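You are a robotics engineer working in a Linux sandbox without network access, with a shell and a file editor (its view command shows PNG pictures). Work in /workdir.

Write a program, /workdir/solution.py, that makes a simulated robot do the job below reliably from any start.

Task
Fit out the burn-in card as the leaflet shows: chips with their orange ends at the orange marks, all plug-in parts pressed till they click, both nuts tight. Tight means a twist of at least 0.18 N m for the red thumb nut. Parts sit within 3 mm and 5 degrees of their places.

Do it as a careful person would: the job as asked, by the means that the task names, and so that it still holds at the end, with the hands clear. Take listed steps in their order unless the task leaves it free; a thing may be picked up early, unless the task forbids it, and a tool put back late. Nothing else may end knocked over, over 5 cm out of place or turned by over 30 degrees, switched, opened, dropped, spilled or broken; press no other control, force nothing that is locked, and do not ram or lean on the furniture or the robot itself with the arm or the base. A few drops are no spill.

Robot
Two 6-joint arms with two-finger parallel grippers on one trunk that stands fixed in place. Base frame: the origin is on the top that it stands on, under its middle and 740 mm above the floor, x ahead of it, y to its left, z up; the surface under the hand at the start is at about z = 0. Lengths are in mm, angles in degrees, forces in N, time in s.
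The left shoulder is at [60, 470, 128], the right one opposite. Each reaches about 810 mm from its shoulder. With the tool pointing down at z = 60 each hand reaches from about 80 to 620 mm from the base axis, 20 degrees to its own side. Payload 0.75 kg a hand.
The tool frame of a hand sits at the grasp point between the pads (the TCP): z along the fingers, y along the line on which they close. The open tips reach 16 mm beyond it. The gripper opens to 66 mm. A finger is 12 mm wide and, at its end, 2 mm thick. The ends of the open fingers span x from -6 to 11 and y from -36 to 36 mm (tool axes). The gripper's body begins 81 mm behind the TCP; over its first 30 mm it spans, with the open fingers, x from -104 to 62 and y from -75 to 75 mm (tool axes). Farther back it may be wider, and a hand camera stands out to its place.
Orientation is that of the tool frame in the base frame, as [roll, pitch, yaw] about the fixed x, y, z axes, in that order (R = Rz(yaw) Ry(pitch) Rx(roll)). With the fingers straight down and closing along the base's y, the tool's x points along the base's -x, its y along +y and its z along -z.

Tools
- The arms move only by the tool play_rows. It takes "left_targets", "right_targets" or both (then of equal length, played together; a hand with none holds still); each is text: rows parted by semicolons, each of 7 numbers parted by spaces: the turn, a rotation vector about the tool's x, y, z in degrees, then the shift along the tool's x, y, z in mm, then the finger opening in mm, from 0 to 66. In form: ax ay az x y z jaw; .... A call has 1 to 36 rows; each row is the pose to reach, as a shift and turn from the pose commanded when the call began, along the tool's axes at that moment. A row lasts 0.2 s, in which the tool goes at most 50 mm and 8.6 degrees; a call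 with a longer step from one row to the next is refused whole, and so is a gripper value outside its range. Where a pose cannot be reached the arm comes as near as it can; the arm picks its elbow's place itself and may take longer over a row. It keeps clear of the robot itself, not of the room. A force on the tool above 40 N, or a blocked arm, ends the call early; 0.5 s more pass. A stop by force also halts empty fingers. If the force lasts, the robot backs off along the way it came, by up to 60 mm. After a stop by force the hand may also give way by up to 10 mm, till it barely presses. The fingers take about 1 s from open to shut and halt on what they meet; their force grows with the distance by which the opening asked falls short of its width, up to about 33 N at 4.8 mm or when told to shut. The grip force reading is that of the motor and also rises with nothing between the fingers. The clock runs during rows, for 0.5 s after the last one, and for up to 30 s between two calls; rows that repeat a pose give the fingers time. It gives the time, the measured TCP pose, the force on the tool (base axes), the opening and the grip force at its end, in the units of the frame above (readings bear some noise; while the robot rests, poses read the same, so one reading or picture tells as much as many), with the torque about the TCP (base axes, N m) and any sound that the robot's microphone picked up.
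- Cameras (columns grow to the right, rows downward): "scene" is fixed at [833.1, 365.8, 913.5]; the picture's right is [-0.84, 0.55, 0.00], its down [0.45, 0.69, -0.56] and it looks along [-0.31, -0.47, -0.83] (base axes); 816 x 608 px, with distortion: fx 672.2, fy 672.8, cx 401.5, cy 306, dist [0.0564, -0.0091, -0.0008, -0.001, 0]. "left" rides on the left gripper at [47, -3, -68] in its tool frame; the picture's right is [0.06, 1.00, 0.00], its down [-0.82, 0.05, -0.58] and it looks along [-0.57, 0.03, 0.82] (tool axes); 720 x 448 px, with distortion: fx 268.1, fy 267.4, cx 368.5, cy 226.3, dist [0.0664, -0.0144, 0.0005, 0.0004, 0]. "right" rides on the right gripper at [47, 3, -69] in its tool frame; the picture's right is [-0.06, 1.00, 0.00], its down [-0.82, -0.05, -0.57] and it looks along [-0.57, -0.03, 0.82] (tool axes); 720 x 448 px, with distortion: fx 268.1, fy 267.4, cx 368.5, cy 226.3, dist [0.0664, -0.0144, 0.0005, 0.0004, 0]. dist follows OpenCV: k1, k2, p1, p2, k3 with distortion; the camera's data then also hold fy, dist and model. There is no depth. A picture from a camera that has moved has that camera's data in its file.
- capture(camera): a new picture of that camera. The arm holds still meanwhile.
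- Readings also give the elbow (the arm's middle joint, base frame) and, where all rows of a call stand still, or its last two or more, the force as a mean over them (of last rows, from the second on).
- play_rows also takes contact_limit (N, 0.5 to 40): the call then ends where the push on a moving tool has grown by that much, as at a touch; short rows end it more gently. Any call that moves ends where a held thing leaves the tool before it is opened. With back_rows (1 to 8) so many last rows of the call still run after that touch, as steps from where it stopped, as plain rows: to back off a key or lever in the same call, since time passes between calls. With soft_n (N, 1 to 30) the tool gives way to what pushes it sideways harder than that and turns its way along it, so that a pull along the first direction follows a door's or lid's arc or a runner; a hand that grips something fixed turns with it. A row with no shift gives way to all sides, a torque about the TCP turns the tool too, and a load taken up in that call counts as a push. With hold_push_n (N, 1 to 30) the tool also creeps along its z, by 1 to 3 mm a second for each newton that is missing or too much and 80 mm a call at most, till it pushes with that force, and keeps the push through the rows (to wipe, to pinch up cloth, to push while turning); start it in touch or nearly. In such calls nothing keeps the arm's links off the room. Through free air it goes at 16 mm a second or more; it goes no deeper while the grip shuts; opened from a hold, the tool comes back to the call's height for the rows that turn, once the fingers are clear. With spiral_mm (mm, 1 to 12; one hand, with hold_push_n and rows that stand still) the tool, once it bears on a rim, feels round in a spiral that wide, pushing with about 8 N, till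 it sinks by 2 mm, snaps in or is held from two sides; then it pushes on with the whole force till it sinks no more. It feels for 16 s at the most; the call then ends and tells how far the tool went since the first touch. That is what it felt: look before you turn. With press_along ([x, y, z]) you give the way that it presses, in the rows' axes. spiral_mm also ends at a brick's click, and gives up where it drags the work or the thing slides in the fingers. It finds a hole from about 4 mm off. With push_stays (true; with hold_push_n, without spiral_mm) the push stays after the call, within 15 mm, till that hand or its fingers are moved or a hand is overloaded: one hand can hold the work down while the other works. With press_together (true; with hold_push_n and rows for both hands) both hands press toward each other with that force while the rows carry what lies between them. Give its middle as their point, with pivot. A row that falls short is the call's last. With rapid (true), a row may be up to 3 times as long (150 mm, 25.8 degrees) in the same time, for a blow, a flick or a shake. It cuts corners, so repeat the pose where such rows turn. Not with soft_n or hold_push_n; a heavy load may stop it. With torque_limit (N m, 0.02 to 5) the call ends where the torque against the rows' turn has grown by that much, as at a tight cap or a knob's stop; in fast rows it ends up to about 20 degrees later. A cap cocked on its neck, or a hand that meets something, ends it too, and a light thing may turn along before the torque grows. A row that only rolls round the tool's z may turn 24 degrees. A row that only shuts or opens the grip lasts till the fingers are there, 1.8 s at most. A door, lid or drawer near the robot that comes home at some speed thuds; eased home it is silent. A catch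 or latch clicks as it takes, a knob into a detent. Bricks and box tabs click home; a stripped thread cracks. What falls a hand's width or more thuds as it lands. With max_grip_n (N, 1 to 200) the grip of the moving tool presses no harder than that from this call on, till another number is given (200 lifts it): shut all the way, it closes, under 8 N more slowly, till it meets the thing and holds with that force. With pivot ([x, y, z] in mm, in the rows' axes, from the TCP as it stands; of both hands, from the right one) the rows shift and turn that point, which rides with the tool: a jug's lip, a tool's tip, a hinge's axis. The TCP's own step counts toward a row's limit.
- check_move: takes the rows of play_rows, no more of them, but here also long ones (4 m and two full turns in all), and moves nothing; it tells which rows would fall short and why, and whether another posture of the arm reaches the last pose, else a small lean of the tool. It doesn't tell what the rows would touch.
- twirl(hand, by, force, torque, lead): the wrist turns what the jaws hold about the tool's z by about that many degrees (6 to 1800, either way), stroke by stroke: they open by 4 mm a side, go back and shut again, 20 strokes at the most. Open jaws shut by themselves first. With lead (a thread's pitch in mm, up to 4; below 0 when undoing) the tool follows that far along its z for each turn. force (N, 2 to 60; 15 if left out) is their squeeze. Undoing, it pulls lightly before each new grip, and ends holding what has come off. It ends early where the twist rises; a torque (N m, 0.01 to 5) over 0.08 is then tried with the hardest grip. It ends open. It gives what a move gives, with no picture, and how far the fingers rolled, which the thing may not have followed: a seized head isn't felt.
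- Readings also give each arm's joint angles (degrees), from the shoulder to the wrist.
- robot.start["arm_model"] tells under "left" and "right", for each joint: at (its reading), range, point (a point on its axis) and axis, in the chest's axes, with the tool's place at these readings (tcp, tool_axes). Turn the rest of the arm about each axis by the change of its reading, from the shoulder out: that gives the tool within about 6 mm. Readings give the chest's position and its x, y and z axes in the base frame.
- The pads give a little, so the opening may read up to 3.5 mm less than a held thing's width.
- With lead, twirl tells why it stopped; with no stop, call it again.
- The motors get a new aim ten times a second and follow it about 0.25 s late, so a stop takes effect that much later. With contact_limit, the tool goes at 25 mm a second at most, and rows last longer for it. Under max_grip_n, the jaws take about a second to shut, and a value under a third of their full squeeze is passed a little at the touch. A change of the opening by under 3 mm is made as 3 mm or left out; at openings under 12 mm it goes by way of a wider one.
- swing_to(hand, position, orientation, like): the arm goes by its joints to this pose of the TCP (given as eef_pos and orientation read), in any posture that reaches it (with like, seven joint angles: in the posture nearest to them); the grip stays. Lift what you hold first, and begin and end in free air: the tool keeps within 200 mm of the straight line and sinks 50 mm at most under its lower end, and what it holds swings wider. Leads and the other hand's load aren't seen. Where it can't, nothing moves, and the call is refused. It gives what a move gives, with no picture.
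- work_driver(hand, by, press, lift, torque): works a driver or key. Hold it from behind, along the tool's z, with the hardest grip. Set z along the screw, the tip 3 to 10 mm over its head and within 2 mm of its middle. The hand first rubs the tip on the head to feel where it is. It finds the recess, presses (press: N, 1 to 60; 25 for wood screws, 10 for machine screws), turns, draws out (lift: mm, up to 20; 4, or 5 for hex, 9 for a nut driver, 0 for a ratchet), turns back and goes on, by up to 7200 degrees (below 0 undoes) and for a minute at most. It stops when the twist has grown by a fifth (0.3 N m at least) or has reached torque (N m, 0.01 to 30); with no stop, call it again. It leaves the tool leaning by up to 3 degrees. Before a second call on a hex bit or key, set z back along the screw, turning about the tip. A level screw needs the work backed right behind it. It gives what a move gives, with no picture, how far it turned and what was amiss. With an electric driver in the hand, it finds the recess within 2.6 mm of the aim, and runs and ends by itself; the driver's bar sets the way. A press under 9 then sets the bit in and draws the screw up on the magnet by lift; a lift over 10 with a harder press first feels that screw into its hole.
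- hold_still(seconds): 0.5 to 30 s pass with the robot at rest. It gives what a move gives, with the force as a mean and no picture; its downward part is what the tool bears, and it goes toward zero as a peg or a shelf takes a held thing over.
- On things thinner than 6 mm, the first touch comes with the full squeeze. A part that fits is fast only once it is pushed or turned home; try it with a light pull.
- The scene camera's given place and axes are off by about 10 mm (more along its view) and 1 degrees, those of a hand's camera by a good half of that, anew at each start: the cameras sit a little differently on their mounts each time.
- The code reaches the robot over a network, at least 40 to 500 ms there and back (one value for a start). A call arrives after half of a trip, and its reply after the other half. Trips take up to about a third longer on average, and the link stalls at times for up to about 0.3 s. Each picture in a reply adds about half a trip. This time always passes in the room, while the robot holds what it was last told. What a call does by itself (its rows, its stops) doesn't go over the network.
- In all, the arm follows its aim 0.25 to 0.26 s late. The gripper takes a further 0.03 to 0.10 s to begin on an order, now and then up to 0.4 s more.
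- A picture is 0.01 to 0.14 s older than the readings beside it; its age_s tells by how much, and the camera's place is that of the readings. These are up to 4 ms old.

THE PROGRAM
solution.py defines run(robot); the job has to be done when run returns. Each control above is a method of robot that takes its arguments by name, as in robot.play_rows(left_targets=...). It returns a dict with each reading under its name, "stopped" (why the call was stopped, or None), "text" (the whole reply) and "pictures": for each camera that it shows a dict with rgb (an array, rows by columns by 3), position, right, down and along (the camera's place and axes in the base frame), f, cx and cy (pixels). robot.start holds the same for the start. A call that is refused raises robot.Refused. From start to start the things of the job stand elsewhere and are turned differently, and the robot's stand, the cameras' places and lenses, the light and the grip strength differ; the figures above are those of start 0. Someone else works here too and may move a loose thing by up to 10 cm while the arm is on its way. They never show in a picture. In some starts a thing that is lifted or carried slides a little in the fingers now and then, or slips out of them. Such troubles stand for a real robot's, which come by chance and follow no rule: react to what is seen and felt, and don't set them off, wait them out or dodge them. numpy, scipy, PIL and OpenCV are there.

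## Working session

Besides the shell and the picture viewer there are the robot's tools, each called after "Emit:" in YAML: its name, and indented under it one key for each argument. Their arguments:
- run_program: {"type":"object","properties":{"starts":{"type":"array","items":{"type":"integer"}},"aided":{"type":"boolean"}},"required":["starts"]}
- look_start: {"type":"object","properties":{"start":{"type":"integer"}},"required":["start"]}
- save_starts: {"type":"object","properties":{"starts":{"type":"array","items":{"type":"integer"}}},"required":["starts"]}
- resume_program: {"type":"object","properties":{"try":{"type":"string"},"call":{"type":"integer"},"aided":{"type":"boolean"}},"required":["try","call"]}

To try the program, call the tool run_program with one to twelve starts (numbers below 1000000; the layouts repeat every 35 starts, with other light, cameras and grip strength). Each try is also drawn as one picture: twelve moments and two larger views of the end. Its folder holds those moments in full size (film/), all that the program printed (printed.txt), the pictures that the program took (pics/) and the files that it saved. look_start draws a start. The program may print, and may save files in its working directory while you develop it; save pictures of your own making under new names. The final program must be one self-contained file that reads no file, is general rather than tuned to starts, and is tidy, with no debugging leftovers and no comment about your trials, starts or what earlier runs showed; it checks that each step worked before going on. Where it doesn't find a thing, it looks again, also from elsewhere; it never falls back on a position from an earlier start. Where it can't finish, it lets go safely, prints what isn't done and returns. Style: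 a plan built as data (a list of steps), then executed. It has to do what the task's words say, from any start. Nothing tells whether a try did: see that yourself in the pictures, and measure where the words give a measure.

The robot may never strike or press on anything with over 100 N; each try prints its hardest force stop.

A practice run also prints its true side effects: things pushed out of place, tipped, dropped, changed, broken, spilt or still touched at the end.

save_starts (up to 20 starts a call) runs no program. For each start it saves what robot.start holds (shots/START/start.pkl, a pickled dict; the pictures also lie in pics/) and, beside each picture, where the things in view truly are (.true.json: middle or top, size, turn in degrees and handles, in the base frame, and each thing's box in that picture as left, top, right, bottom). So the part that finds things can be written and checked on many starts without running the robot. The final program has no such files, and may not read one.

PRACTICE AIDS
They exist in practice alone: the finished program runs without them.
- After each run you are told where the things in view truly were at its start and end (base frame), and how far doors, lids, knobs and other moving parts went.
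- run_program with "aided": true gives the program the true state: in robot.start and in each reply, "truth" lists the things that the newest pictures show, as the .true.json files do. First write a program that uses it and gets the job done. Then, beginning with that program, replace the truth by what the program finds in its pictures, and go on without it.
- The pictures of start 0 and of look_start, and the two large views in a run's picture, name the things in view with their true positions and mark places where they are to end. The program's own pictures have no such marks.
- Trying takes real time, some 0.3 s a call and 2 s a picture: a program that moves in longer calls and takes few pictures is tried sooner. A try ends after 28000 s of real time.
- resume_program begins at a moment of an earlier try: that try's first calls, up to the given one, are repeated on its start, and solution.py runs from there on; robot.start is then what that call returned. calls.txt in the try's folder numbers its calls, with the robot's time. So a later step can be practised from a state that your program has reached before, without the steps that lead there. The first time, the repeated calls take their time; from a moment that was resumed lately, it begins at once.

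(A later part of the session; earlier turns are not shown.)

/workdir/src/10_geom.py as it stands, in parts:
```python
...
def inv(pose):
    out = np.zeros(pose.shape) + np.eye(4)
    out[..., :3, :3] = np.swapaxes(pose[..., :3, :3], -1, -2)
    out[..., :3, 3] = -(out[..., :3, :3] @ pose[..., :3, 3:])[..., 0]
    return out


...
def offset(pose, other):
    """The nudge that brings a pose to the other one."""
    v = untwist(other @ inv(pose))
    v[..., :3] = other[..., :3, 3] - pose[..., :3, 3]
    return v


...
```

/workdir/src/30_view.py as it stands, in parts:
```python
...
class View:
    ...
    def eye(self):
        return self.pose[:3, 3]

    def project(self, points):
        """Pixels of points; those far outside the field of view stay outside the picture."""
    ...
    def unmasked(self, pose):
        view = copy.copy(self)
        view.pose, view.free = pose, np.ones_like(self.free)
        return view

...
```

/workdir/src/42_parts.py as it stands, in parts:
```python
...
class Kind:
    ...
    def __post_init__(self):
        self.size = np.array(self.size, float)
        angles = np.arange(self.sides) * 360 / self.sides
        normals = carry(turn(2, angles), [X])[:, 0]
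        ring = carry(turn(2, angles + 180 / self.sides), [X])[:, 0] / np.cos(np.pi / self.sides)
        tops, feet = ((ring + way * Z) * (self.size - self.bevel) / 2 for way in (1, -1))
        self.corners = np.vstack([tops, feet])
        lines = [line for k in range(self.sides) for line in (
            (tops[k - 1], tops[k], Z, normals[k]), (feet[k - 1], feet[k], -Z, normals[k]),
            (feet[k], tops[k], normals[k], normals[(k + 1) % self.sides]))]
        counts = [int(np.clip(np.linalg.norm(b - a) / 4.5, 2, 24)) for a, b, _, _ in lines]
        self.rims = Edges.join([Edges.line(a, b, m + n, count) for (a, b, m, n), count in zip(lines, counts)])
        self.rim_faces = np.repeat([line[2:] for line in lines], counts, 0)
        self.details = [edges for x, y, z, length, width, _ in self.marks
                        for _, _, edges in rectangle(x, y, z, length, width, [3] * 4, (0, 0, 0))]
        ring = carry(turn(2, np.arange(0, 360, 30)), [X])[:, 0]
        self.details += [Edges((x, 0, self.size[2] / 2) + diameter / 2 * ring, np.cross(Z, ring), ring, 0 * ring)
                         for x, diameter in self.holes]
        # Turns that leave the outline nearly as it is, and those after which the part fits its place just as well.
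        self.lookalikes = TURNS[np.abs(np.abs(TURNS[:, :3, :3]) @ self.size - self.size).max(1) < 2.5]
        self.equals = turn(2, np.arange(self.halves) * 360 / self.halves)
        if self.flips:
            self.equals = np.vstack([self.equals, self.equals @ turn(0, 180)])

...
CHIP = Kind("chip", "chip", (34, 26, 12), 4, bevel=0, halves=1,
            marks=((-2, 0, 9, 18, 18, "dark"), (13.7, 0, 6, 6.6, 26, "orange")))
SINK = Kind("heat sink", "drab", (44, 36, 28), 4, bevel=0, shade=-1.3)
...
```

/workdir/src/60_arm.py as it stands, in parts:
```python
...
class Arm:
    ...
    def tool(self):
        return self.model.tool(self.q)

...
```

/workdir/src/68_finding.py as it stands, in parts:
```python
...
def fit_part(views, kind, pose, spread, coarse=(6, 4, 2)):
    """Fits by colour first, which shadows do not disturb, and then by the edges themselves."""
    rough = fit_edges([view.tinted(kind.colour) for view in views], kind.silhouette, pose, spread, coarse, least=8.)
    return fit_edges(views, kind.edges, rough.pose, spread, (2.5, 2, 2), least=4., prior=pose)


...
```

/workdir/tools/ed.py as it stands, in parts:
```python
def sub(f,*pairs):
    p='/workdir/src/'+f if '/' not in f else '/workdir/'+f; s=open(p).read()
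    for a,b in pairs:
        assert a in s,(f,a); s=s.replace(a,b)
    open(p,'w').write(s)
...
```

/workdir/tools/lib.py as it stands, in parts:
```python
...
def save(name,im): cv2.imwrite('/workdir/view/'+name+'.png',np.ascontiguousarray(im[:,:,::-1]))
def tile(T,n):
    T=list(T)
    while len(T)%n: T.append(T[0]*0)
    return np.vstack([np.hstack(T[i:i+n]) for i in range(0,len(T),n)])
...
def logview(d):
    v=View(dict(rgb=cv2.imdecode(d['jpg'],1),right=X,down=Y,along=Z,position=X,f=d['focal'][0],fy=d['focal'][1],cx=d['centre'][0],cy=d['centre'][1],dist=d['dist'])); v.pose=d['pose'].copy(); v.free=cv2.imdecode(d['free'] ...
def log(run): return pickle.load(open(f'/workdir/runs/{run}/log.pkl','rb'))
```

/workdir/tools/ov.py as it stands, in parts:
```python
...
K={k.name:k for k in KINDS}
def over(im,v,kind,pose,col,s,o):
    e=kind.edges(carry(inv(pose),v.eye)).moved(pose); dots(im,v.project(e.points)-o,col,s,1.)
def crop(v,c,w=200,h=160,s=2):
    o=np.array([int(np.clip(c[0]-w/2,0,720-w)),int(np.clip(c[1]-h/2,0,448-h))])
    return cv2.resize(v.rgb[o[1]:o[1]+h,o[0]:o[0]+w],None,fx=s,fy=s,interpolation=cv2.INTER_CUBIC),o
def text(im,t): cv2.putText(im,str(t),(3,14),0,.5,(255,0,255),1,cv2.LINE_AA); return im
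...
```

```bash
cd /workdir; cat src/80_bench.py src/82_looking.py src/85_handling.py src/90_plan.py
```

```text
# ---------------------------------------------------------------- the workplace

PARKED = {"left": np.array([25, -20, 95, 0, 100, 0.]), "right": np.array([-25, -20, 95, 0, 100, 0.])}


class Bench:
    """The robot and all that it knows about its table. The card's pose anchors the frame of every measurement."""

    def __init__(self, robot):
        self.robot = robot
        self.arms = {side: Arm(robot, side) for side in ("left", "right")}
        self.card = self.leaflet = self.table = self.scene_pose = self.active = None
        self.trays, self.parts = [], []

    def space(self, without=None):
        solids = card_solids(self.card) + leaflet_solids(self.leaflet)
        solids += [solid for tray in self.trays for solid in tray_solids(*tray)]
        solids += [part.solid() for part in self.parts if part is not without]
        ring = carry(turn(2, np.arange(0, 360, 30)), [X])[:, 0]
        bases = [arm.model.base()[:3, 3] * (1, 1, 0) + radius * ring + top * Z
                 for arm in self.arms.values() for radius, top in ((104, 25), (78, 170))]
        return Space(solids, bases)

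    def spots(self, part):
        """Where a part can be set down for a new grasp."""
        x, y = self.card[:2, 3]
        return self.space(part).open_spots((x - 220, y - 400), (x + 120, y + 400), part.kind.size[:2].max() / 2 + 14, 24)

    def clear_view(self):
        """Lifts both hands off the table's middle before anything on it is known."""
        for arm in self.arms.values():
            arm.aim = arm.q - 8 * np.eye(6)[1]
            arm.regain_aim()
            arm.travel(PARKED[arm.side], Space([block(shift(250, 0, 100), (300, 700, 200))]))

    def scene(self):
        view = View(self.robot.capture(camera="scene")["pictures"]["scene"])
        view.pose = view.pose if self.scene_pose is None else self.scene_pose
        return view

    def take_bearings(self):
        view = self.scene()
        fit = find_card(view)
        if fit is None:
            raise Mishap("the card is not to be seen")
        sight = fit.pose[:3, 3] - view.eye
        self.card = level(shift(-sight * fit.pose[2, 3] / sight[2]) @ fit.pose)
        view.pose = self.scene_pose = self.card @ inv(fit.pose) @ view.pose
        self.leaflet, self.trays, self.table = find_leaflet(view), find_trays(view), find_table(view, self.card)
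        if self.leaflet is None:
            raise Mishap("the leaflet is not to be seen")

    def use(self, side):
        """Gives one arm the table to itself, or parks both."""
        for arm in self.arms.values():
            if arm.side != side and np.abs(arm.q - PARKED[arm.side]).max() > 5:
                arm.travel(PARKED[arm.side], self.space())
        self.active = self.arms.get(side)
        return self.active

    def learn_fingers(self, arm, view):
        """Finds where the camera sits on the hand."""
        edges = finger_edges(view.opening)
        bare = view.unmasked(arm.model.mount())
        starts = shift(steps_around(6) if not arm.model.finger_sights else np.zeros((1, 3)))
        radii = (3, 2) if arm.model.finger_sights else (16, 10, 6, 4, 3, 2)
        fit = best_fit([bare], lambda eye: edges, starts, [6, 6, 6, .6, .6, .6], radii, .9, least=6., prior=np.eye(4))
        if fit.hits >= 48:
            arm.model.add_fingers(bare, fit)
            arm.place_view(view)

    def learn_card(self, arm, view):
        """Improves an arm's calibration by a picture of the card. Gives the fit, or None where it is poor."""
        known = len(arm.model.card_sights)
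        turns = steps_around(3, (3, 3, 0) if known < 2 else (1, 1, 0) if known < 6 else (0, 0, 0))
        starts = [view.pose @ twist([0, 0, 0, *step]) @ inv(view.pose) @ self.card for step in turns]
        radii, spread = ((14, 10, 6, 4, 3, 2, 2), [30, 30, 30, 6, 6, 6]) if known < 6 else ((5, 3, 2, 2), [4, 4, 4, 1, 1, 1])
        fit = best_fit([view], card_edges, starts, spread, radii, .8)
        if fit.share < .65 or fit.hits < 60:
            return None
        arm.model.add_card(view.q, view, fit, self.card)
        arm.place_view(view)
        return fit

    def calibrate(self, side, count=9):
        """Shows the card to a hand's camera from postures that differ as much as they can."""
        arm, space = self.use(side), self.space()
        target = carry(self.card, (0, 40 * np.sign(arm.shoulder[1]), BOARD_Z))
        visited = []
        while len(arm.model.card_sights) < count:
            if len(visited) > 2 * count:
                raise Mishap(f"the {side} camera does not make out the card")
            settled = len(arm.model.card_sights) >= 3
            options = [arm.viewpoints(target, distance, (0, 15, 30, 45), space, 25 if settled else 55)
                       for distance in (200, 260, 330)]
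            q, sights = (np.vstack(column) for column in zip(*options))
            novelty = np.min([np.linalg.norm((q - old) * (2, 2, 1, 1, 1, .4), axis=1) for old in visited], 0) if visited else 0
            visited.append(q[np.argmax(novelty * (.3 + settled) - 60 * sights[:, 2] - .15 * np.abs(q - arm.q).max(1))])
            arm.travel(visited[-1], space, OPEN if len(visited) % 3 else 30., 20 if settled else 45)
            view = arm.capture()
            self.learn_fingers(arm, view)
            self.learn_card(arm, view)

    def ground(self, point, kind):
        """How a part may rest near a point: as pairs of a tilt and the height of its lowest corner."""
        ways = [(np.eye(4), 0.)]
        for pose, size in self.trays:
            local = carry(inv(pose), point)[:2]
            beyond = np.abs(local) - np.array(size) / 2
            ways[0] = (np.eye(4), TRAY_FLOOR) if beyond.max() < 0 else ways[0]
            axis = int(beyond.argmax())
            if abs(beyond.max() + 2) < .6 * kind.size[0] + 4:
                hinge = np.cross(Z, pose[:3, axis] * np.sign(local[axis]))
                ways += [(twist([0, 0, 0, *hinge * angle]), height) for angle, height in ((-6, TRAY_FLOOR), (17, 0), (25, 0))]
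        return ways

    def on_table(self, point):
        """Whether a loose part is to be expected at a point: not on the leaflet, an arm's base or the card."""
        card, leaflet = np.abs(carry(inv(self.card), point)), carry(inv(self.leaflet), point)
        return (cv2.pointPolygonTest(self.table, tuple(point[:2]), True) > -5 and (card[0] > 95 or card[1] > 135)
                and not (leaflet[0] < 0 and abs(leaflet[1]) < 210)
                and all(np.linalg.norm((point - arm.model.base()[:3, 3])[:2]) > 95 for arm in self.arms.values()))

    def unobstructed(self, view, part=None):
        """A picture without the card, the leaflet and the known parts; or without those that may hide or mimic one part."""
        solids = [card_solids(self.card)[0], np.vstack(leaflet_solids(self.leaflet))]
        if part is None:
            return view.without(solids + [other.solid() for other in self.parts])
        solids = solids[not self.on_table(part.pose[:3, 3]):]
        distance = np.linalg.norm(part.pose[:3, 3] - view.eye)
        return view.without(solids + [other.solid() for other in self.parts if other is not part and (
            other.kind.colour == part.kind.colour or np.linalg.norm(other.pose[:3, 3] - view.eye) < distance)])

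    def missing(self):
        """How many parts of each kind are neither in sight nor in a hand."""
        known = [part.kind for part in self.parts] + [arm.part.kind for arm in self.arms.values() if arm.part]
        return {kind: kind.count - known.count(kind) for kind in KINDS if known.count(kind) < kind.count}

    def at_rest(self, kind, pose):
        """A measured pose, set level on the table or a tray if it nearly is so."""
        up, floor = upward(pose), self.ground(pose[:3, 3], kind)[0][1]
        if not (kind.label or kind.marks) and pose[2, 2] < -.5:
            pose = pose @ turn(0, 180)
        lowest = kind.solid(pose)[:, 2].min()
        if up[2] < np.cos(np.radians(4)) or kind is BAR:
            return shift(0, 0, max(0, -lowest)) @ pose
        pose = nudge(pose, [0, 0, 0, *np.degrees(np.cross(up, Z))])
        return kind.set_on(pose, floor) if lowest < floor + 2.5 else pose


# ---------------------------------------------------------------- looking for parts

LABEL_CONTRAST = .07
SHARP = .7  # pixels a millimetre that it takes to tell a plain face from a labelled one


def look_at(bench, target, distance, rate):
    """Takes a picture of a point, along the line of sight that `rate` likes best among the free ones."""
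    space, options = bench.space(), []
    for arm, farther in itertools.product(bench.arms.values(), (0, 50, 120)):
        q, sights = arm.viewpoints(target, distance + farther, (0, 15, 30, 45, 55), space, 16)
        if len(q):
            hidden = space.above(target - sights[:, None] * np.arange(35, distance, 8)[:, None], 0) < 0
            scores = rate(sights) - hidden - np.abs(q - arm.q).max(1) / 700 - farther / 200 - .2 * (arm is not bench.active)
            options.append((scores.max(), arm, q[scores.argmax()]))
    if not options:
        raise Mishap("no hand can bring its camera there")
    _, arm, q = max(options, key=lambda option: option[0])
    bench.use(arm.side).travel(q, space, OPEN)
    return arm.capture()


def recognise(bench, views):
    """Adds the missing parts that the pictures show."""
    if BAR in bench.missing():
        score, pose = find_bar([bench.unobstructed(view) for view in views], bench.on_table)
        bench.parts += [Part(BAR, pose)] if score > .5 else []
    wanted = {kind: count for kind, count in bench.missing().items() if kind is not BAR}
    bench.parts += find_parts([bench.unobstructed(view) for view in views], wanted, bench.ground, bench.on_table)


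def survey(bench):
    """Looks over both trays, quarter by quarter."""
    for tray, _ in sorted(bench.trays, key=lambda tray: tray[0][1, 3]):
        for x, y in ((-70, -70), (80, -70), (80, 70), (-70, 70)):
            towards = unit(-tray[:3, :2] @ (x, y) / 250 - Z)
            yield look_at(bench, carry(tray, (x, y, 10)), 250, lambda sights: 3 * sights @ towards)


def strange_spots(bench):
    """Points at which the scene camera sees the colour of a missing part, likeliest first."""
    bench.use(None)
    view = bench.unobstructed(bench.scene())
    colours = dict.fromkeys("orange" if kind is CHIP else kind.colour for kind in bench.missing())
    found = [[point for point in seeds(view, colour, 1.5 if colour == "orange" else 4) if bench.on_table(point)]
             for colour in colours]
    return [point for rank in itertools.zip_longest(*found) for point in rank if point is not None]


def search(bench, near=None):
    """Looks about till no part is missing: near a point if one is given, else on the trays, then wherever else."""
    views, looked = [], []
    if near is None:
        views = list(survey(bench))
        recognise(bench, views)
    for targets in (lambda: [] if near is None else [near], lambda: strange_spots(bench)[:8]):
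        for target in targets() if bench.missing() else []:
            if bench.missing() and all(np.linalg.norm(target - old) > 50 for old in looked):
                looked.append(target)
                views = views[-8:] + [look_at(bench, target, 210, lambda sights: -2 * sights[:, 2])]
                recognise(bench, views[-1:])


def measure(bench, part, view, spread=(3, 3, 2, .5, .5, 4)):
    """The pose of a known part by one picture, or None where it is not there."""
    views = [bench.unobstructed(view, part)]
    fit = fit_part(views, part.kind, part.pose, spread, (8, 5, 3, 2))
    return fit.pose if fit.share > .45 and agreement(views, part.kind, fit.pose) > .42 else None


def check_neighbours(bench, view, part):
    """Measures the other loose parts that a picture shows well. Forgets those that are gone, and gives their places."""
    gone = []
    for other in [other for other in bench.parts if other is not part and not other.fitted]:
        shown = match(bench.unobstructed(view, other), other.kind, other.pose[None])[1][0]
        if shown > .8 and other.kind is not BAR and np.linalg.norm(other.pose[:3, 3] - view.eye) < 230:
            if measure(bench, other, view) is None:
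                bench.parts.remove(other)
                gone.append(other.pose[:3, 3])
    return gone


def inspect(bench, part):
    """Looks at a part from close by, and from more sides till it is clear which face is its top."""
    kind, views = part.kind, []
    tops = np.array(list({tuple(np.round(way[:3, 2])): way for way in kind.lookalikes}.values()))
    sharpness, contrast = np.zeros((2, len(tops)))
    for _ in range(6):
        normals = (part.pose @ tops)[:, :3, 2]
        unseen = normals[(sharpness < SHARP) & (normals[:, 2] > -.7) & bool(kind.label) & (not part.oriented)]
        steep = .3 if views and len(unseen) else 2.

        def rate(sights):
            stale = sum(ramp(sights @ unit(part.pose[:3, 3] - old.eye), .8, 1) for old in views)
            return ramp(-sights @ unseen.T, .25, .65).sum(1) - steep * sights[:, 2] - stale

        views.append(look_at(bench, part.pose[:3, 3], 230 if kind is BAR else 135, rate))
        gone = check_neighbours(bench, views[-1], part)
        bare = [bench.unobstructed(view, part) for view in views]
        if len(views) == 1 and not part.oriented and kind is not BAR:
            score, pose = identify(bare, kind, part.pose[:3, 3], bench.ground)
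            part.pose = pose if score > agreement(bare, kind, fit_part(bare, kind, part.pose, [4, 4, 2, 3, 3, 6]).pose) + .05 else part.pose
        part.pose = fit_part(bare, kind, part.pose, [4, 4, 2, 3, 3, 6], (8, 5, 3, 2)).pose
        seen = measure(bench, part, views[-1])
        if seen is None:
            bench.parts.remove(part)
            gone.append(part.pose[:3, 3])
        if gone:
            raise Mishap("a part is not where it was", gone[-1])
        if kind.label and not part.oriented:
            for k, top in enumerate(tops):
                sharp, stands_out = label_contrast(bare[-1], kind, seen @ top)
                sharpness[k], contrast[k] = (sharp, stands_out) if sharp > sharpness[k] else (sharpness[k], contrast[k])
            clear, hidden = sharpness >= SHARP, normals[:, 2] < -.7
            labelled = clear & (contrast > LABEL_CONTRAST)
            LOG.append(dict(tag="label", kind=kind.name, sharpness=sharpness.copy(), contrast=contrast.copy()))
            if labelled.any():
                part.pose = part.pose @ tops[np.argmax(contrast * labelled)]
            elif hidden.any() and (clear | hidden).all():
                part.pose = part.pose @ tops[hidden.argmax()]
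            else:
                continue
            part.pose = fit_part(bare, kind, part.pose, [2, 2, 2, 2, 2, 2], (3, 2)).pose
        elif len(views) == 1 and upward(part.pose)[2] < np.cos(np.radians(4)):
            continue
        part.pose, part.oriented = bench.at_rest(kind, part.pose), True
        return
    raise Mishap(f"the top of the {kind.name} is not to be made out")


# ---------------------------------------------------------------- picking up and setting down


def centred(hold, grasp):
    """A part's pose in the hand once the pads have squared and centred it, given the grasp that was meant."""
    slide = offset(inv(grasp), hold)
    return nudge(inv(grasp), slide * (1, 0, 1, 0, 1, 0))


def pick(bench, part, move):
    """Takes a part, aiming by a last look at it."""
    arm, up = bench.use(move.arm.side), upward(part.pose)
    arm.travel(arm.model.joints(shift(HOVER * up) @ part.pose @ move.grasp), bench.space(), OPEN)
    view = arm.capture()
    gone, seen = check_neighbours(bench, view, part), measure(bench, part, view)
    if seen is None:
        bench.parts.remove(part)
    if seen is None or gone:
        raise Mishap("a part is not where it was", part.pose[:3, 3] if seen is None else gone[0])
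    tool = seen @ move.grasp
    depth = (part.kind.solid(seen) @ up).max() - (carry(tool, finger_points(0)) @ up).min()
    above = shift(min(depth + 3, HOVER) * up) @ tool
    arm.glide(above, jaw=move.width + GAPE)
    arm.settle(above, tolerance=1.2, tries=3)
    arm.glide(tool, 8, free=False)
    if (carry(arm.tool, TIP) - carry(tool, TIP)) @ up > 4:
        raise Mishap(f"the fingers met something beside the {part.kind.name}")
    arm.settle(tool, tolerance=1., tries=2)
    arm.grip(0)
    if not -5 < arm.width - move.width < 2.5:
        arm.grip(max(arm.width, move.width) + GAPE)
        part.oriented = False
        raise Mishap(f"the fingers did not close on the {part.kind.name} as they should")
    arm.part, arm.hold, arm.held_width = part, centred(inv(arm.tool) @ seen, move.grasp), move.width
    bench.parts.remove(part)
    arm.glide(shift(HOVER * up) @ tool)


def sight_hold(bench, arm, view):
    """Measures how the part sits between the fingers now."""
    kind, tool = arm.part.kind, arm.tool
    if arm.width < arm.held_width - 6:
        raise Mishap(f"the {kind.name} has slipped out of the fingers")
    views = [view.without([part.solid() for part in bench.parts if part.kind.colour == kind.colour and part.kind.shade == kind.shade])]
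    slides = [(x, 0, z, 0, angle, 0) for x, z, angle in steps_around(1, (3, 3, 4)) * (3, 3, 2 if kind is BAR else 7)]
    poses = tool @ nudge(arm.hold, np.array(slides))
    axes = np.kron(np.eye(2), tool[:3, :3])
    spread = axes @ np.diag([2, .4, 2, .5, 3, .5]) ** 2 @ axes.T
    fits = [fit_part(views, kind, start, spread, (8, 5, 3, 2)) for start in (poses[0], poses[match(views[0], kind, poses)[0].argmax()])]
    fit = fits[fits[1].hits > 1.15 * fits[0].hits + 2]
    LOG.append(dict(tag="hold", kind=kind.name, was=arm.hold, hold=inv(tool) @ fit.pose, tool=tool, hits=[(f.hits, f.seen) for f in fits]))
    if fit.share > .4:
        arm.hold = inv(tool) @ fit.pose


def sight_card(bench, arm, view):
    """Where the card stands by a picture from close by, in the arm's own reckoning."""
    solids = [part.solid() for part in bench.parts] + ([arm.part.kind.solid(arm.tool @ arm.hold)] if arm.part else [])
    fit = fit_edges([view.without(solids)], card_edges, bench.card, [2, 2, 2, .3, .3, .4], (7, 5, 3, 2, 2))
    LOG.append(dict(tag="cardfit", pose=fit.pose, hits=fit.hits, seen=fit.seen))
    return fit.pose if fit.share > .4 and fit.hits > 15 else bench.card


def foot_of(arm):
    """The middle of the held part's lower face, in the tool's frame."""
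    pose = arm.tool @ arm.hold
    return carry(inv(arm.tool), pose[:3, 3] - Z * (pose[2, 3] - arm.part.kind.solid(pose)[:, 2].min()))


def bring(bench, arm, place, height):
    """Carries the held part to some height over a place, and looks at it there."""
    arm.travel(arm.model.joints(shift(0, 0, height) @ place @ inv(arm.hold)), bench.space())
    view = arm.capture()
    sight_hold(bench, arm, view)
    return view


def let_go(bench, arm, pose):
    """Opens the fingers and lifts the hand off the part, which is left at that pose."""
    part = arm.part
    arm.relax()
    arm.grip(arm.held_width + GAPE - 2)
    arm.part, part.pose = None, pose
    bench.parts.append(part)
    arm.glide(shift(0, 0, HOVER - 5) @ arm.tool, 8)
    return part


def set_down(bench, arm, place):
    """Stands the held part on the table or a tray, for a new grasp."""
    bring(bench, arm, place, HOVER)
    tool = place @ inv(arm.hold)
    arm.glide(shift(0, 0, 7) @ tool)
    arm.settle(shift(0, 0, 7) @ tool, foot_of(arm), 2., 2)
    arm.glide(shift(0, 0, -4) @ tool, 4, free=False)
    LOG.append(dict(tag="down", error=offset(tool, arm.tool)))
    return let_go(bench, arm, place)


def line_up(bench, arm, seat, gap):
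    """Holds the part just over its seat on the card. Gives the tool's pose for the seat itself."""
    view = bring(bench, arm, bench.card @ seat, gap + 22)
    for _ in range(4):
        tool = sight_card(bench, arm, view) @ seat @ inv(arm.hold)
        goal, foot = shift(0, 0, gap) @ tool, foot_of(arm)
        error = carry(goal, foot) - carry(arm.tool, foot)
        print("   line up", error, offset(arm.tool, goal)[3:])
        if np.linalg.norm(error[:2]) < .9 and abs(error[2]) < 2.5 and apart(goal, arm.tool)[1] < 1.2:
            break
        if np.linalg.norm(error) > 3:
            arm.glide(goal, 8)
        arm.settle(goal, foot, .6)
        view = arm.capture()
        sight_hold(bench, arm, view)
    return tool


# ---------------------------------------------------------------- the plan

def seat(kind, x, y, foot, yaw=0):
    """The pose of a fitted part in the card's frame."""
    return shift(x, y, BOARD_Z + foot + kind.size[2] / 2) @ turn(2, yaw)

GOALS = ([(CHIP, f"U{k}", seat(CHIP, *SOCKETS[f"U{k}"][:2], 0)) for k in (1, 2, 3, 4)]
         + [(SINK, f"U{k}", seat(SINK, *SOCKETS[f"U{k}"][:2], 15)) for k in (1, 2, 3, 4)]
         + [(BAR, "bar", seat(BAR, -55, 0, 43, 90))]
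         + [(NUT, s, seat(NUT, *STUDS[s], 70)) for s in STUDS]
         + [(kind, s, seat(kind, *SOCKETS[s][:2], 0, yaw)) for kind, s, yaw in (
             (YELLOW_LOAD, "R1", 0), (RED_LOAD, "R2", 0), (WHITE_LOAD, "R3", 0), (BLUE_LOAD, "R4", 0), (FUSE, "F1", 90), (FUSE, "F2", 90),
             (RELAY, "K1", 90), (PLUG, "J1", 0), (PLUG, "J2", 0))])
```

```bash
cd /workdir; cat dev/spy.py dev/e1.py tools/lib.py tools/ed.py tools/plan0.py tools/cl.py tools/ov.py
```

```text
# ================================================================ DEV
import pickle, time, traceback
np.set_printoptions(precision=1, suppress=True, linewidth=200)
LOG = []
class Spy:
    def __init__(s, robot):
        s.r = robot; s.start = robot.start; s.Refused = robot.Refused; s.n = 0; s.truth = None; s.t = 0; s.last = None
        s.keys = set(robot.start)
    def __getattr__(s, name):
        def call(**k):
            s.n += 1
            r = getattr(s.r, name)(**k)
            s.truth = r.get("truth", s.truth); s.t = r.get("time", s.t); s.last = r
            new = set(r) - s.keys
            if new: print("NEWKEYS", s.n, name, {k: r[k] for k in new if k != "truth"}) if not any("allow" in k or k=="taken" for k in new) else 0; s.keys |= new
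            if r.get("stopped"): print("STOP", s.n, name, r["stopped"])
            return r
        return call
CALLS = []
_play = Arm.play
def spy_play(self, aims, jaw=None, **o):
    q0 = self.q.copy(); r = _play(self, aims, jaw, **o)
    extra = [l for l in self.text.split("\n") if not l.startswith(("left", "right", "time", "chest", "truth", "stops so far"))]
    CALLS.append(dict(n=self.robot.n, side=self.side, q0=q0, q=self.q.copy(), aims=np.array(aims), force=self.force, width=self.width, extra=extra))
    if extra and any(extra): print("TEXT", self.robot.n, extra)
    return r
Arm.play = spy_play
def keep(tag, view, **more):
    LOG.append(dict(tag=tag, jpg=cv2.imencode(".jpg", view.rgb, [cv2.IMWRITE_JPEG_QUALITY, 98, cv2.IMWRITE_JPEG_SAMPLING_FACTOR, cv2.IMWRITE_JPEG_SAMPLING_FACTOR_444])[1], pose=view.pose.copy(), free=cv2.imencode(".png", view.free)[1], focal=view.focal, centre=view.centre, dist=view.dist, **more))
_cap = Arm.capture
def spy_cap(self):
    v = _cap(self)
    keep("view", v, side=self.side, n=self.robot.n, q=self.q.copy(), tool=self.tool, opening=v.opening, who=traceback.extract_stack()[-2].name, who2=traceback.extract_stack()[-3].name,
         parts=[(p.kind.name, p.pose.copy(), p.fitted) for p in BENCH[0].parts], held=self.part and (self.part.kind.name, self.hold), truth=self.robot.truth)
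    return v
Arm.capture = spy_cap
BENCH = []
_init = Bench.__init__
def spy_init(self, robot): _init(self, robot); BENCH.append(self)
Bench.__init__ = spy_init
_bear = Bench.take_bearings
def spy_bear(b):
    _bear(b); LOG.append(dict(tag="room", card=b.card, leaflet=b.leaflet, trays=b.trays, table=b.table, scene=b.scene_pose, truth=b.robot.truth))
Bench.take_bearings = spy_bear
def dump(): pickle.dump(LOG, open("log.pkl", "wb")); pickle.dump(CALLS, open("calls.pkl", "wb"))
def run(robot):
    import os; robot = Spy(robot); t0 = time.time(); print(os.cpu_count(), os.getpid(), os.uname().nodename)
    try:
        b = Bench(robot); b.clear_view(); b.take_bearings()
        b.calibrate("left"); b.calibrate("right"); search(b); print("missing", [k.name for k in b.missing()], robot.t)
        for kind, name, seat_ in [GOALS[k] for k in (1, 5, 11, 12, 15)]:
            for attempt in range(4):
                try:
                    part = [p for p in b.parts if p.kind is kind and not p.fitted][0]
                    inspect(b, part); sp = b.space(part)
                    m = plan_move(list(b.arms.values()), sp, sp, part, b.card @ seat_, b.spots(part))
                    ln = lambda T: np.degrees(np.arccos(np.clip(-T[2, 2], -1, 1)))
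                    print(kind.name, name, part.pose[:3, 3], part.pose[:3, 2], m.arm.side, m.width, "%.0f>%.0f c%.1f" % (ln(part.pose @ m.grasp), ln(m.place @ m.grasp), m.cost), m.final, robot.t, robot.n)
                    pick(b, part, m); arm = m.arm; print("   width", arm.width)
                    if not m.final: set_down(b, arm, m.place); continue
                    s = inv(b.card) @ m.place
                    tool = line_up(b, arm, s, {CHIP: 8.5, SINK: 4}.get(kind, 11.5)); foot = foot_of(arm)
                    arm.glide(tool, 3, free=False); print("   down", carry(arm.tool, foot) - carry(tool, foot), arm.force)
                    for F in (3, 6, 10) + (15, 20, 25) * (kind not in (CHIP, SINK)):
                        ok = arm.press(tool, F, foot); print("   F", F, carry(arm.tool, foot) - carry(tool, foot), arm.force)
                        if not ok or "click" in arm.text: break
                    v = arm.capture(); sight_hold(b, arm, v); c = sight_card(b, arm, v); print("   seen", offset(c @ s, arm.tool @ arm.hold))
                    let_go(b, arm, m.place); part.fitted = True
                    v = arm.capture(); p = measure(b, part, v, (2, 2, 4, 3, 3, 3)); c = sight_card(b, arm, v); print("   after", p is not None and offset(c @ s, p))
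                    break
                except Mishap as e:
                    print("MISHAP", e, robot.n)
                    if b.active.part: raise
                    b.active.glide(shift(0, 0, 30) @ b.active.tool); search(b, e.place) if b.missing() else 0
        b.use(None)
    except Exception:
        traceback.print_exc(file=__import__("sys").stdout)
    print("calls", robot.n, "sim", robot.t, "real", time.time() - t0, "cpu", time.process_time()); dump()
import glob,pickle,json,sys,os,time
for _f in sorted(glob.glob('/workdir/src/[0-9]*.py')): exec(compile(open(_f).read(),_f,'exec'))
np.set_printoptions(precision=2,suppress=True,linewidth=200)
def shot(i): return pickle.load(open(f'/workdir/shots/{i}/start.pkl','rb'))
def truth(i):
    seen={}
    for c in ['scene','left','right']:
        for th in json.load(open(f'/workdir/shots/{i}/pics/000_{c}.true.json'))['things']: seen[(th['name'],tuple(th['centre']))]=th
    return list(seen.values())
def save(name,im): cv2.imwrite('/workdir/view/'+name+'.png',np.ascontiguousarray(im[:,:,::-1]))
def tile(T,n):
    T=list(T)
    while len(T)%n: T.append(T[0]*0)
    return np.vstack([np.hstack(T[i:i+n]) for i in range(0,len(T),n)])
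def dots(im,uv,col=(255,0,0),s=1,r=1):
    for u in np.reshape(uv,(-1,2)):
        if np.abs(u).max()<3000: cv2.circle(im,(int(((u[0]+.5)*s-.5)*16),int(((u[1]+.5)*s-.5)*16)),int(16*r),col,-1,cv2.LINE_AA,4)
    return im
def reading(r,side):
    T=shift(r[side+'_eef_pos']); T[:3,:3]=Rotation.from_euler('xyz',r[side+'_orientation'],degrees=True).as_matrix(); return T
SH={'left':np.array([60,470,128.]),'right':np.array([60,-470,128.])}
def logview(d):
    v=View(dict(rgb=cv2.imdecode(d['jpg'],1),right=X,down=Y,along=Z,position=X,f=d['focal'][0],fy=d['focal'][1],cx=d['centre'][0],cy=d['centre'][1],dist=d['dist'])); v.pose=d['pose'].copy(); v.free=cv2.imdecode(d['free'],0); return v
def log(run): return pickle.load(open(f'/workdir/runs/{run}/log.pkl','rb'))
def sub(f,*pairs):
    p='/workdir/src/'+f if '/' not in f else '/workdir/'+f; s=open(p).read()
    for a,b in pairs:
        assert a in s,(f,a); s=s.replace(a,b)
    open(p,'w').write(s)
def between(f,a,b,new):
    p='/workdir/src/'+f if '/' not in f else '/workdir/'+f; s=open(p).read(); i=s.index(a); j=len(s) if b is None else s.index(b,i+1)
    open(p,'w').write(s[:i]+new+s[j:])
from det import *
for run in sys.argv[1:]:
    b,L,n=bench(run); V=[b.unobstructed(logview(d)) for d in L if d['tag']=='survey']
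    f=f'/tmp/parts_{run}.pkl'
    if not os.path.exists(f): pickle.dump([(p.kind.name,p.pose) for p in find_parts(V,{k:k.count for k in KINDS if k is not BAR},b.ground,b.on_table)],open(f,'wb'))
    K={k.name:k for k in KINDS}; b.parts=[Part(K[n_],p) for n_,p in pickle.load(open(f,'rb'))]
    tr=L[0]['truth']; c=tr[0]['centre']; W=b.card@shift(-c[0],-c[1],0)
    for a in b.arms.values(): a.model.values[12:14]=W[:2,3]
    t=[t for t in tr if t['name']=='clamp bar'][0]; b.parts.append(Part(BAR,W@shift(t['centre'])@turn(2,t['yaw'])))
    for p in b.parts:
        if upward(p.pose)[2]>.99 and p.kind is not BAR: p.pose=p.kind.set_on(p.pose,b.ground(p.pose[:3,3],p.kind)[0][1])
        if p.kind in (SINK,) and p.pose[2,2]<0: p.pose=p.pose@turn(0,180)
    print(run,c)
    for kind,name,g in GOALS:
        c=[p for p in b.parts if p.kind is kind and not p.fitted]
        if not c: continue
        p=c[0]; out=[]; t=time.time()
        for k in range(5):
            sp=b.space(p); m=plan_move(list(b.arms.values()),sp,sp,p,b.card@g,b.spots(p))
            if m is None: out.append('NONE'); break
            ln=lambda T:np.degrees(np.arccos(np.clip(-T[2,2],-1,1)))
            out.append('%s w%d %.0f>%.0f c%.1f %s'%(m.arm.side[0],m.width,ln(p.pose@m.grasp),ln(m.place@m.grasp),m.cost,'' if m.final else m.place[:3,3].round()))
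            p.pose=m.place
            if m.final: break
        p.pose=b.card@g if kind is not NUT else b.card@shift(0,0,-17)@g; p.fitted=True
        print('  %-6s %-3s %.1fs'%(kind.name[:6],name,time.time()-t),' | '.join(out))
from lib import *
C=pickle.load(open(f'/workdir/runs/{sys.argv[1]}/calls.pkl','rb'))
for c in C:
    if int(sys.argv[2])<=c['n']<=int(sys.argv[3]):
        sh=SH[c['side']]; print(c['n'],len(c['aims']),'q',c['q'].round(1),'dq',(c['q']-c['q0']).round(2),'lag',(c['aims'][-1]-c['q']).round(2),'tip',carry(forward(sh,c['q']),TIP).round(1),'w',c['width'],'F',c['force'].round(),c['extra'])
from lib import *
K={k.name:k for k in KINDS}
def over(im,v,kind,pose,col,s,o):
    e=kind.edges(carry(inv(pose),v.eye)).moved(pose); dots(im,v.project(e.points)-o,col,s,1.)
def crop(v,c,w=200,h=160,s=2):
    o=np.array([int(np.clip(c[0]-w/2,0,720-w)),int(np.clip(c[1]-h/2,0,448-h))])
    return cv2.resize(v.rgb[o[1]:o[1]+h,o[0]:o[0]+w],None,fx=s,fy=s,interpolation=cv2.INTER_CUBIC),o
def text(im,t): cv2.putText(im,str(t),(3,14),0,.5,(255,0,255),1,cv2.LINE_AA); return im
if __name__=='__main__':
    L=log(sys.argv[1]); T=[]
    for i,d in enumerate(L):
        if d['tag']=='hold':
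            dv=[x for x in L[:i] if x['tag']=='view'][-1]; v=logview(dv); k=K[d['kind']]
            im,o=crop(v,v.project((d['tool']@d['hold'])[:3,3]),220,200,1.5); over(im,v,k,d['tool']@d['hold'],(0,255,0),1.5,o)
            T.append(text(im,'%d %s'%(dv['n'],d['hits']))); print(dv['n'],d['kind'],offset(d['was'],d['hold']),d['hits'],[(x['hits'],x['seen']) for x in L[i+1:i+2] if x['tag']=='cardfit'])
    save('a',tile(T[:16],4))
```

```bash
cd /workdir; ls runs | tr '\n' ' '; cat tools/det.py tools/ov3.py tools/fr.py; python - <<'E'
import sys; sys.path.insert(0,'tools')
from lib import *
for r in sorted(glob.glob('runs/010*')):
    L=log(os.path.basename(r)); print(r,[(d['n'],d['held'][0][:4],d['who'][:4]) for d in L if d['tag']=='view' and d['held']])
E
```

```text
003_start5 004_start0 005_start12 005_start8 006_start8 007_start17 008_start0 009_start19 009_start4 009_start6 009_start9 010_start0 010_start19 011_start0 from lib import *
def bench(run):
    L=log(run); n=int(run.split('start')[1])%35
    class R: start=shot(n)
    b=Bench(R); s=L[0]; b.card,b.leaflet,b.trays=s['card'],s['leaflet'],s['trays']; return b,L,n
def draw(v,parts,s=1):
    im=cv2.resize(v.rgb,None,fx=s,fy=s) if s!=1 else v.rgb.copy()
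    for p in parts:
        if not v.shows(p.pose[None,:3,3])[0]: continue
        e=p.kind.edges(carry(inv(p.pose),v.eye)).moved(p.pose); dots(im,v.project(e.points),(0,255,0),s,.8)
    return im
if __name__=='__main__':
  T=[]
  for run in sys.argv[1:]:
    b,L,n=bench(run); V=[b.unobstructed(logview(d)) for d in L if d['tag']=='survey']; t=time.time()
    P=find_parts(V,{k:k.count for k in KINDS if k is not BAR},b.ground,b.on_table); print(run,len(P),'%.1fs'%(time.time()-t))
    tr=L[0]['truth']; c=tr[0]['centre']; W=shift(c[0],c[1],0)@inv(b.card)
    for p in sorted(P,key=lambda p:p.kind.name):
        q=W@p.pose; t=min(tr,key=lambda t:np.linalg.norm(q[:3,3]-t['centre'])); d=q[:3,3]-t['centre']
        print('  %-8s %.2f'%(p.kind.name[:8],p.score),q[:3,3].round(),'tilt %.0f'%np.degrees(np.arccos(np.abs(q[2,:3]).max())),'up',np.abs(q[2,:3]).argmax(),*((t['name'][:6],d.round(1),t['tilt']) if np.linalg.norm(d)<25 else ()))
    print('  rejected',[(k.name[:5],round(s,2)) for s,k,pose in find_parts.all if all(apart(pose,p.pose)[0]>8 or p.kind is not k for p in P)])
    T+=[draw(v,P)[:300,60:660] for v in V[1::3]]
  save('a',tile(T,3))
from ov import *
T=[]
run=sys.argv[1]; ns=[int(a) for a in sys.argv[2:]]
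L=log(run)
for d in L:
    if d['tag']=='view' and d['n'] in ns:
        v=logview(d); im,o=crop(v,(365,150),260,220,1.3)
        for n,p,_ in d['parts']: over(im,v,K[n],p,(0,255,0),1.3,o)
        T.append(text(im,'%d %s'%(d['n'],d['who2'])))
save('a',tile(T,4))
from lib import *
def feats(q):
    F=joint_frames(np.zeros(3),q); r=np.array([np.cos(np.radians(q[0])),np.sin(np.radians(q[0])),0])
    e=F[2][:3,3]@r; w=F[4][:3,3]@r; t=F[-1][:3,2]@r
    return e/300,(w-e)/300,t,F[4][2,0]*0+np.cross(F[-1][:3,2],-Z)@F[4][:3,1],np.cross(F[-1][:3,2],-Z)@F[3][:3,2]
im=np.full((1200,1400,3),255,np.uint8); col=0
for run in sys.argv[1:]:
  C=pickle.load(open(f'/workdir/runs/{run}/calls.pkl','rb'))
  for side in ('left','right'):
    R=[]
    for c in C:
        if c['side']!=side or len(c['aims'])<2 or forward(SH[side],c['q'])[2,3]<55 and len(c['aims'])>2: continue
        a=c['aims']; st=a[-1]-a[-2]; R.append((c['q'],c['q']-c['q0'],a[-1]-c['q'],st,len(a)))
    if len(R)<25: continue
    print(run,side,len(R))
    for j in range(6):
        S=[r for r in R if abs(r[1][j])>.25 and np.sign(r[1][j])==np.sign(r[3][j])]
        s=np.array([np.sign(r[1][j]) for r in S]); y=np.array([r[2][j] for r in S]); f=np.array([feats(r[0]) for r in S]); v=np.array([r[3][j] for r in S]); small=np.array([r[4]<=3 for r in S])
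        g={1:f[:,0]*.55+f[:,1]*.3+f[:,2]*.1,2:f[:,1]*.75+f[:,2]*.25,4:f[:,3],3:f[:,4]}.get(j,0*s)
        A=np.column_stack([1+0*s,g,s,s*np.abs(g),s*small,np.clip(v,-4,4)]); x=np.linalg.lstsq(A,y,rcond=None)[0]
        print('  j',j,len(S),'c,g,s,s|g|,small,v',x,'rms %.2f'%(y-A@x).std(),'plain %.2f'%(y-A[:,[0,2]]@np.linalg.lstsq(A[:,[0,2]],y,rcond=None)[0]).std())
        if col<3:
          for gg,yy,ss,sm in zip(g if j in(1,2,3,4) else np.clip(v,-4,4)/4,y,s,small): cv2.circle(im,(int(col*460+230+gg*220),int(j*200+100-(yy+(j==1))*45)),3,(255,0,0) if ss>0 else (0,0,255),-1 if sm else 1)
          cv2.line(im,(col*460,j*200+100),(col*460+450,j*200+100),(200,200,200))
    col+=1
save('a',im)
runs/010_start0 [(74, 'chip', 'brin'), (81, 'chip', 'line'), (86, 'chip', 'run'), (130, 'yell', 'brin'), (135, 'yell', 'line'), (139, 'yell', 'line'), (145, 'yell', 'line'), (147, 'yell', 'line'), (155, 'yell', 'run'), (169, 'red ', 'brin'), (176, 'red ', 'line'), (183, 'red ', 'line'), (190, 'red ', 'line'), (198, 'red ', 'run'), (230, 'fuse', 'brin')]
runs/010_start19 [(71, 'chip', 'brin'), (78, 'chip', 'line'), (84, 'chip', 'line'), (91, 'chip', 'line'), (93, 'chip', 'line'), (98, 'chip', 'run'), (115, 'heat', 'brin'), (120, 'heat', 'line'), (125, 'heat', 'run'), (162, 'red ', 'brin'), (169, 'red ', 'line'), (175, 'red ', 'line'), (181, 'red ', 'line'), (187, 'red ', 'line'), (195, 'red ', 'run'), (216, 'fuse', 'brin'), (251, 'fuse', 'brin')]
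```

View /workdir/start0/pics/000_scene.png

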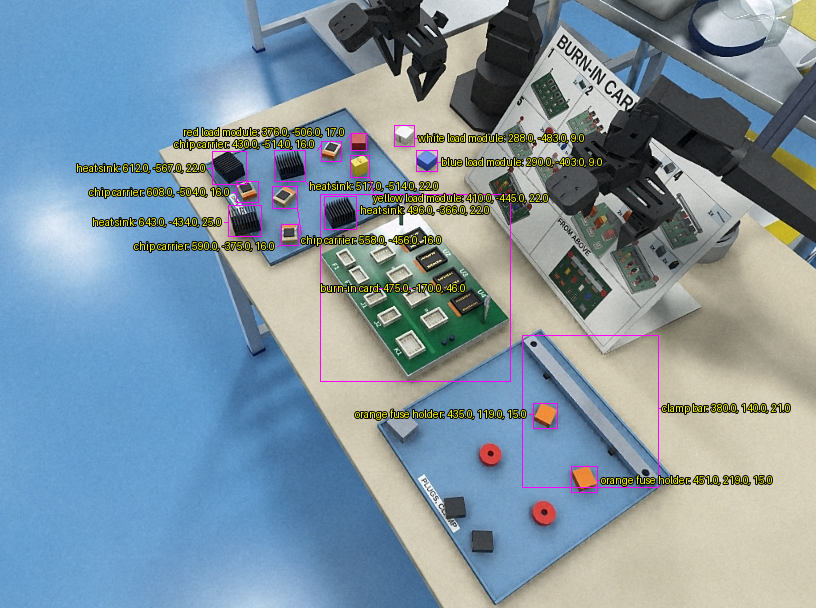

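```bash
cd /workdir; cat > tools/ov4.py <<'E'
from ov import *
T=[]
for run,ns in (('010_start0',(81,139,183,230)),('010_start19',(84,120,175,251))):
    for d in log(run):
        if d['tag']=='view' and d['n'] in ns:
            v=logview(d); k=K[d['held'][0]]; p=d['tool']@d['held'][1]
            im,o=crop(v,v.project(p[:3,3])-(0,10),200,200,1.8); 
            T.append(text(im,d['n']))
save('a',tile(T,4))
E
cd tools; python ov4.py
```

```text
(no output)
```

View /workdir/view/a.png

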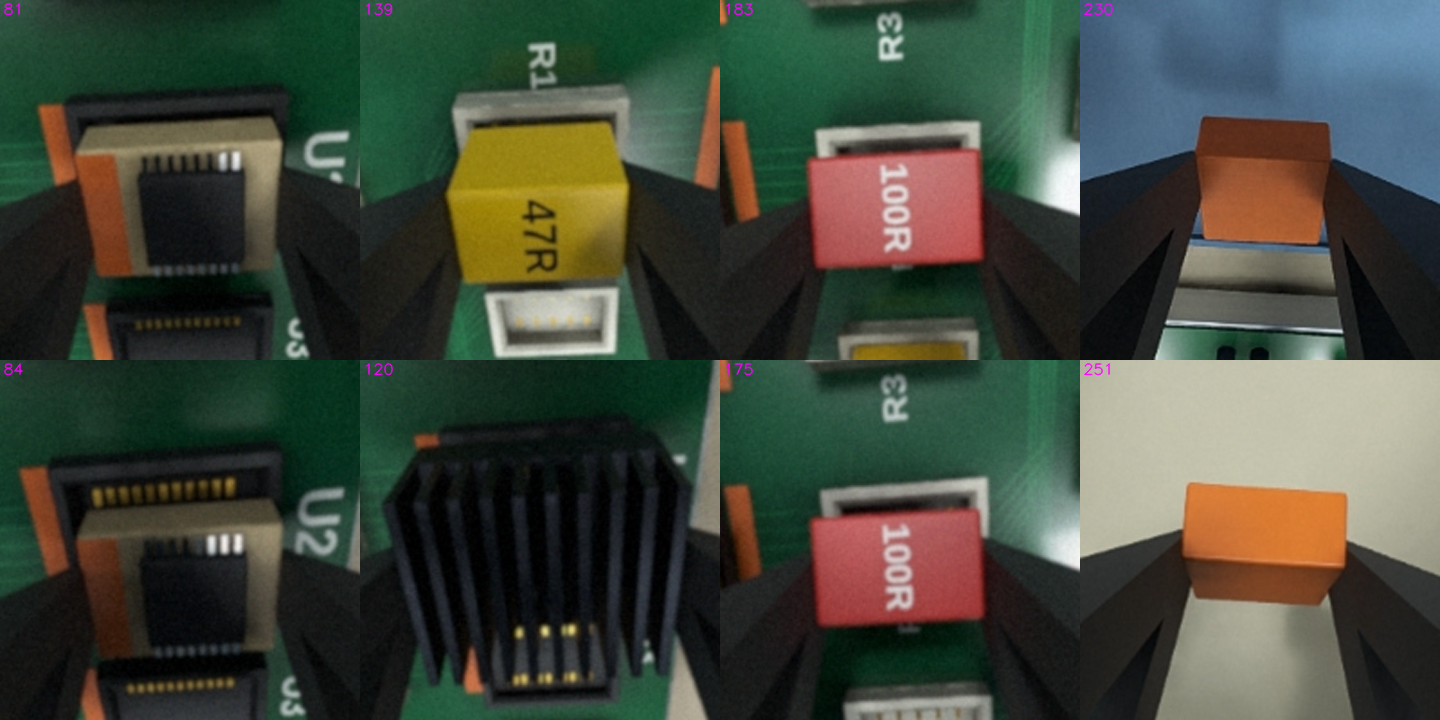

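```bash
cd /workdir; cat > tools/ih.py <<'E'
from ov import *
T=[]
for run in sys.argv[1:]:
    L=log(run)
    for d in L:
        if d['tag']=='view' and d['held']:
            if d['who'].startswith('brin'): h0=d['held'][1]
            v=logview(d); v=v.unmasked(v.pose); k=K[d['held'][0]]; tool=d['tool']
            axes=np.kron(np.eye(2),tool[:3,:3]); out=[]
            for sp in ([.7,.5,.7,.5,.6,.5],[3,.6,3,.7,5,.7]):
                f=fit_part([v],k,tool@h0,axes@np.diag(sp)**2@axes.T,(5,3,2)); out.append(f)
            print(d['n'],k.name[:5],*['%s %d/%d'%(offset(h0,inv(tool)@f.pose).round(1),f.hits,f.seen) for f in out])
            if d['who'].startswith('brin') or len(T)<0:
                im,o=crop(v,v.project((tool@h0)[:3,3])-(0,10),180,180,2); over(im,v,k,out[0].pose,(0,255,0),2,o); T.append(text(im,d['n']))
save('a',tile(T,4))
E
cd tools; python - <<'E'
from ed import *
sub('42_parts.py',('int(np.clip(np.linalg.norm(b - a) / 4.5, 2, 24))','int(np.clip(np.linalg.norm(b - a) / 3.5, 2, 30))'),('(-2, 0, 9, 18, 18, "dark")','(-2, 0, 9, 19.5, 19.5, "dark")'))
E
python ih.py 010_start0 010_start19
```

```text
74 chip [-0.2 -0.1  0.3 -0.3 -0.3  0. ] 56/71 [-0.4 -0.1  0.2 -0.1  4.5  0.2] 47/71
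81 chip [-0.2 -0.  -0.  -0.3 -0.5 -0. ] 58/71 [-0.2  0.  -0.4 -0.   4.1  0.2] 51/71
86 chip [-0.1 -0.1 -0.1 -0.4 -0.4  0. ] 49/71 [-0.4 -0.1  0.2 -0.8 -1.4 -0. ] 47/71
130 yello [-0.3  0.1  0.2  0.3 -0.3  0.1] 42/45 [-0.3  0.1  0.2  0.3 -0.3  0.1] 42/45
135 yello [-0.2  0.1  0.1  0.1  0.1  0.1] 42/45 [-0.1  0.1  0.   0.5  0.1  0.2] 42/45
139 yello [-0.2  0.1  0.1  0.1  0.1  0. ] 41/45 [-0.2  0.1  0.1  0.2  0.1  0. ] 41/45
145 yello [-0.2  0.1  0.3  0.1 -0.1  0.1] 42/45 [-0.2  0.1  0.3  0.1 -0.1  0.1] 42/45
147 yello [-0.2  0.2  0.   0.   0.  -0.1] 41/45 [ 0.4 -0.   0.   0.8  5.2 -0.1] 33/45
155 yello [-0.6  0.2 -0.  -0.  -1.5  0.2] 45/45 [-0.6  0.2 -0.   0.  -1.8  0.1] 44/45
169 red l [-0.2  0.1 -1.   0.2  0.2 -0.4] 19/24 [ 0.8  0.1 -0.8 -0.   5.5 -0.2] 19/24
176 red l [-0.7  0.1 -0.7  0.1  0.2 -0.2] 22/24 [ 2.8 -0.6 -5.2 -0.1  2.4 -0.3] 18/24
183 red l [-0.7  0.  -0.6  0.1  0.3 -0.2] 23/24 [-0.3  0.1 -0.5  0.1  2.2 -0.2] 23/24
190 red l [-0.6  0.1 -0.8  0.1  0.2 -0.1] 23/24 [-0.3  0.1 -0.7  0.1  1.3 -0.1] 23/24
198 red l [-0.4  0.5 -1.   0.1  0.2  0.2] 21/24 [ 2.1 -0.  -4.5 -0.1  1.4  0.6] 17/24
230 fuse  [-0.1 -0.1  0.6 -0.1  0.   0.4] 10/38 [-0.   0.2  3.1  0.2 -2.2  0.1] 23/38
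71 chip [-0.6  0.1  0.2 -0.4 -0.4  0.2] 46/71 [-0.7  0.1  0.6 -0.6 -1.8 -0.5] 35/71
78 chip [-0.4  0.2 -0.5 -0.4 -0.6  0.1] 56/71 [-0.4  0.2 -0.5 -0.6 -0.7 -0. ] 56/71
84 chip [-0.5  0.2 -0.3 -0.3 -0.7  0. ] 57/71 [-0.6  0.2 -0.3 -0.6 -1.  -0.1] 56/71
91 chip [-0.5  0.1 -0.2 -0.3 -0.6  0.1] 54/71 [ 1.9  0.2 -0.5 -0.2 -1.4  0.1] 34/71
93 chip [-0.5  0.2 -0.1 -0.3 -0.6  0.2] 55/71 [-0.5  0.2 -0.1 -0.4 -0.8  0.1] 55/71
98 chip [-0.5  0.2 -0.6 -0.3 -1.6  0.1] 56/71 [-0.6  0.2 -0.5 -0.5 -2.1 -0.1] 57/71
115 heat  [-0.5  0.3 -0.6 -0.3 -0.  -0. ] 52/72 [-0.5  0.3 -0.6 -0.5 -0.  -0. ] 52/72
120 heat  [-0.5  0.3 -0.5 -0.2  0.2  0.1] 47/72 [-0.5  0.3 -0.5 -0.3  0.2  0.1] 48/72
125 heat  [ 1.3  0.3 -0.3  0.  -0.1 -0.1] 26/72 [ 1.1  0.2 -4.1  0.1  9.1 -0. ] 26/72
162 red l [-0.5  0.2 -0.3 -0.1  0.2  0.1] 23/24 [-0.2  0.2 -0.2 -0.1  1.8  0.1] 22/24
169 red l [-0.9  0.2  0.1 -0.1  0.1  0.2] 23/24 [ 1.6 -0.4 -3.3 -0.3  0.4 -0.1] 18/24
175 red l [-0.6  0.2 -0.1 -0.1  0.2  0.2] 23/24 [-0.5  0.2  0.  -0.1  0.7  0.3] 23/24
181 red l [-0.7  0.2 -0.1 -0.1  0.2  0.2] 24/24 [-0.7  0.2 -0.1 -0.1  0.1  0.3] 24/24
187 red l [-0.5  0.3 -0.3 -0.   0.2  0.1] 24/24 [ 0.3  0.2  0.5 -0.1  5.1  0.1] 24/24
195 red l [-0.3  0.6 -0.1 -0.2  0.   0.7] 19/24 [ 2.3 -0.  -3.6 -0.3  0.7  0.9] 16/24
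216 fuse  [ 1.1 -1.4 -0.9 -0.1 -0.4 -0.1] 22/39 [-3.4 -0.3  5.  -0.2  1.6 -0.4] 20/39
251 fuse  [-0.1 -0.1  0.7 -0.1  0.  -0.2] 15/38 [ 0.4 -0.   1.8 -0.1  5.4 -0.2] 24/32
```

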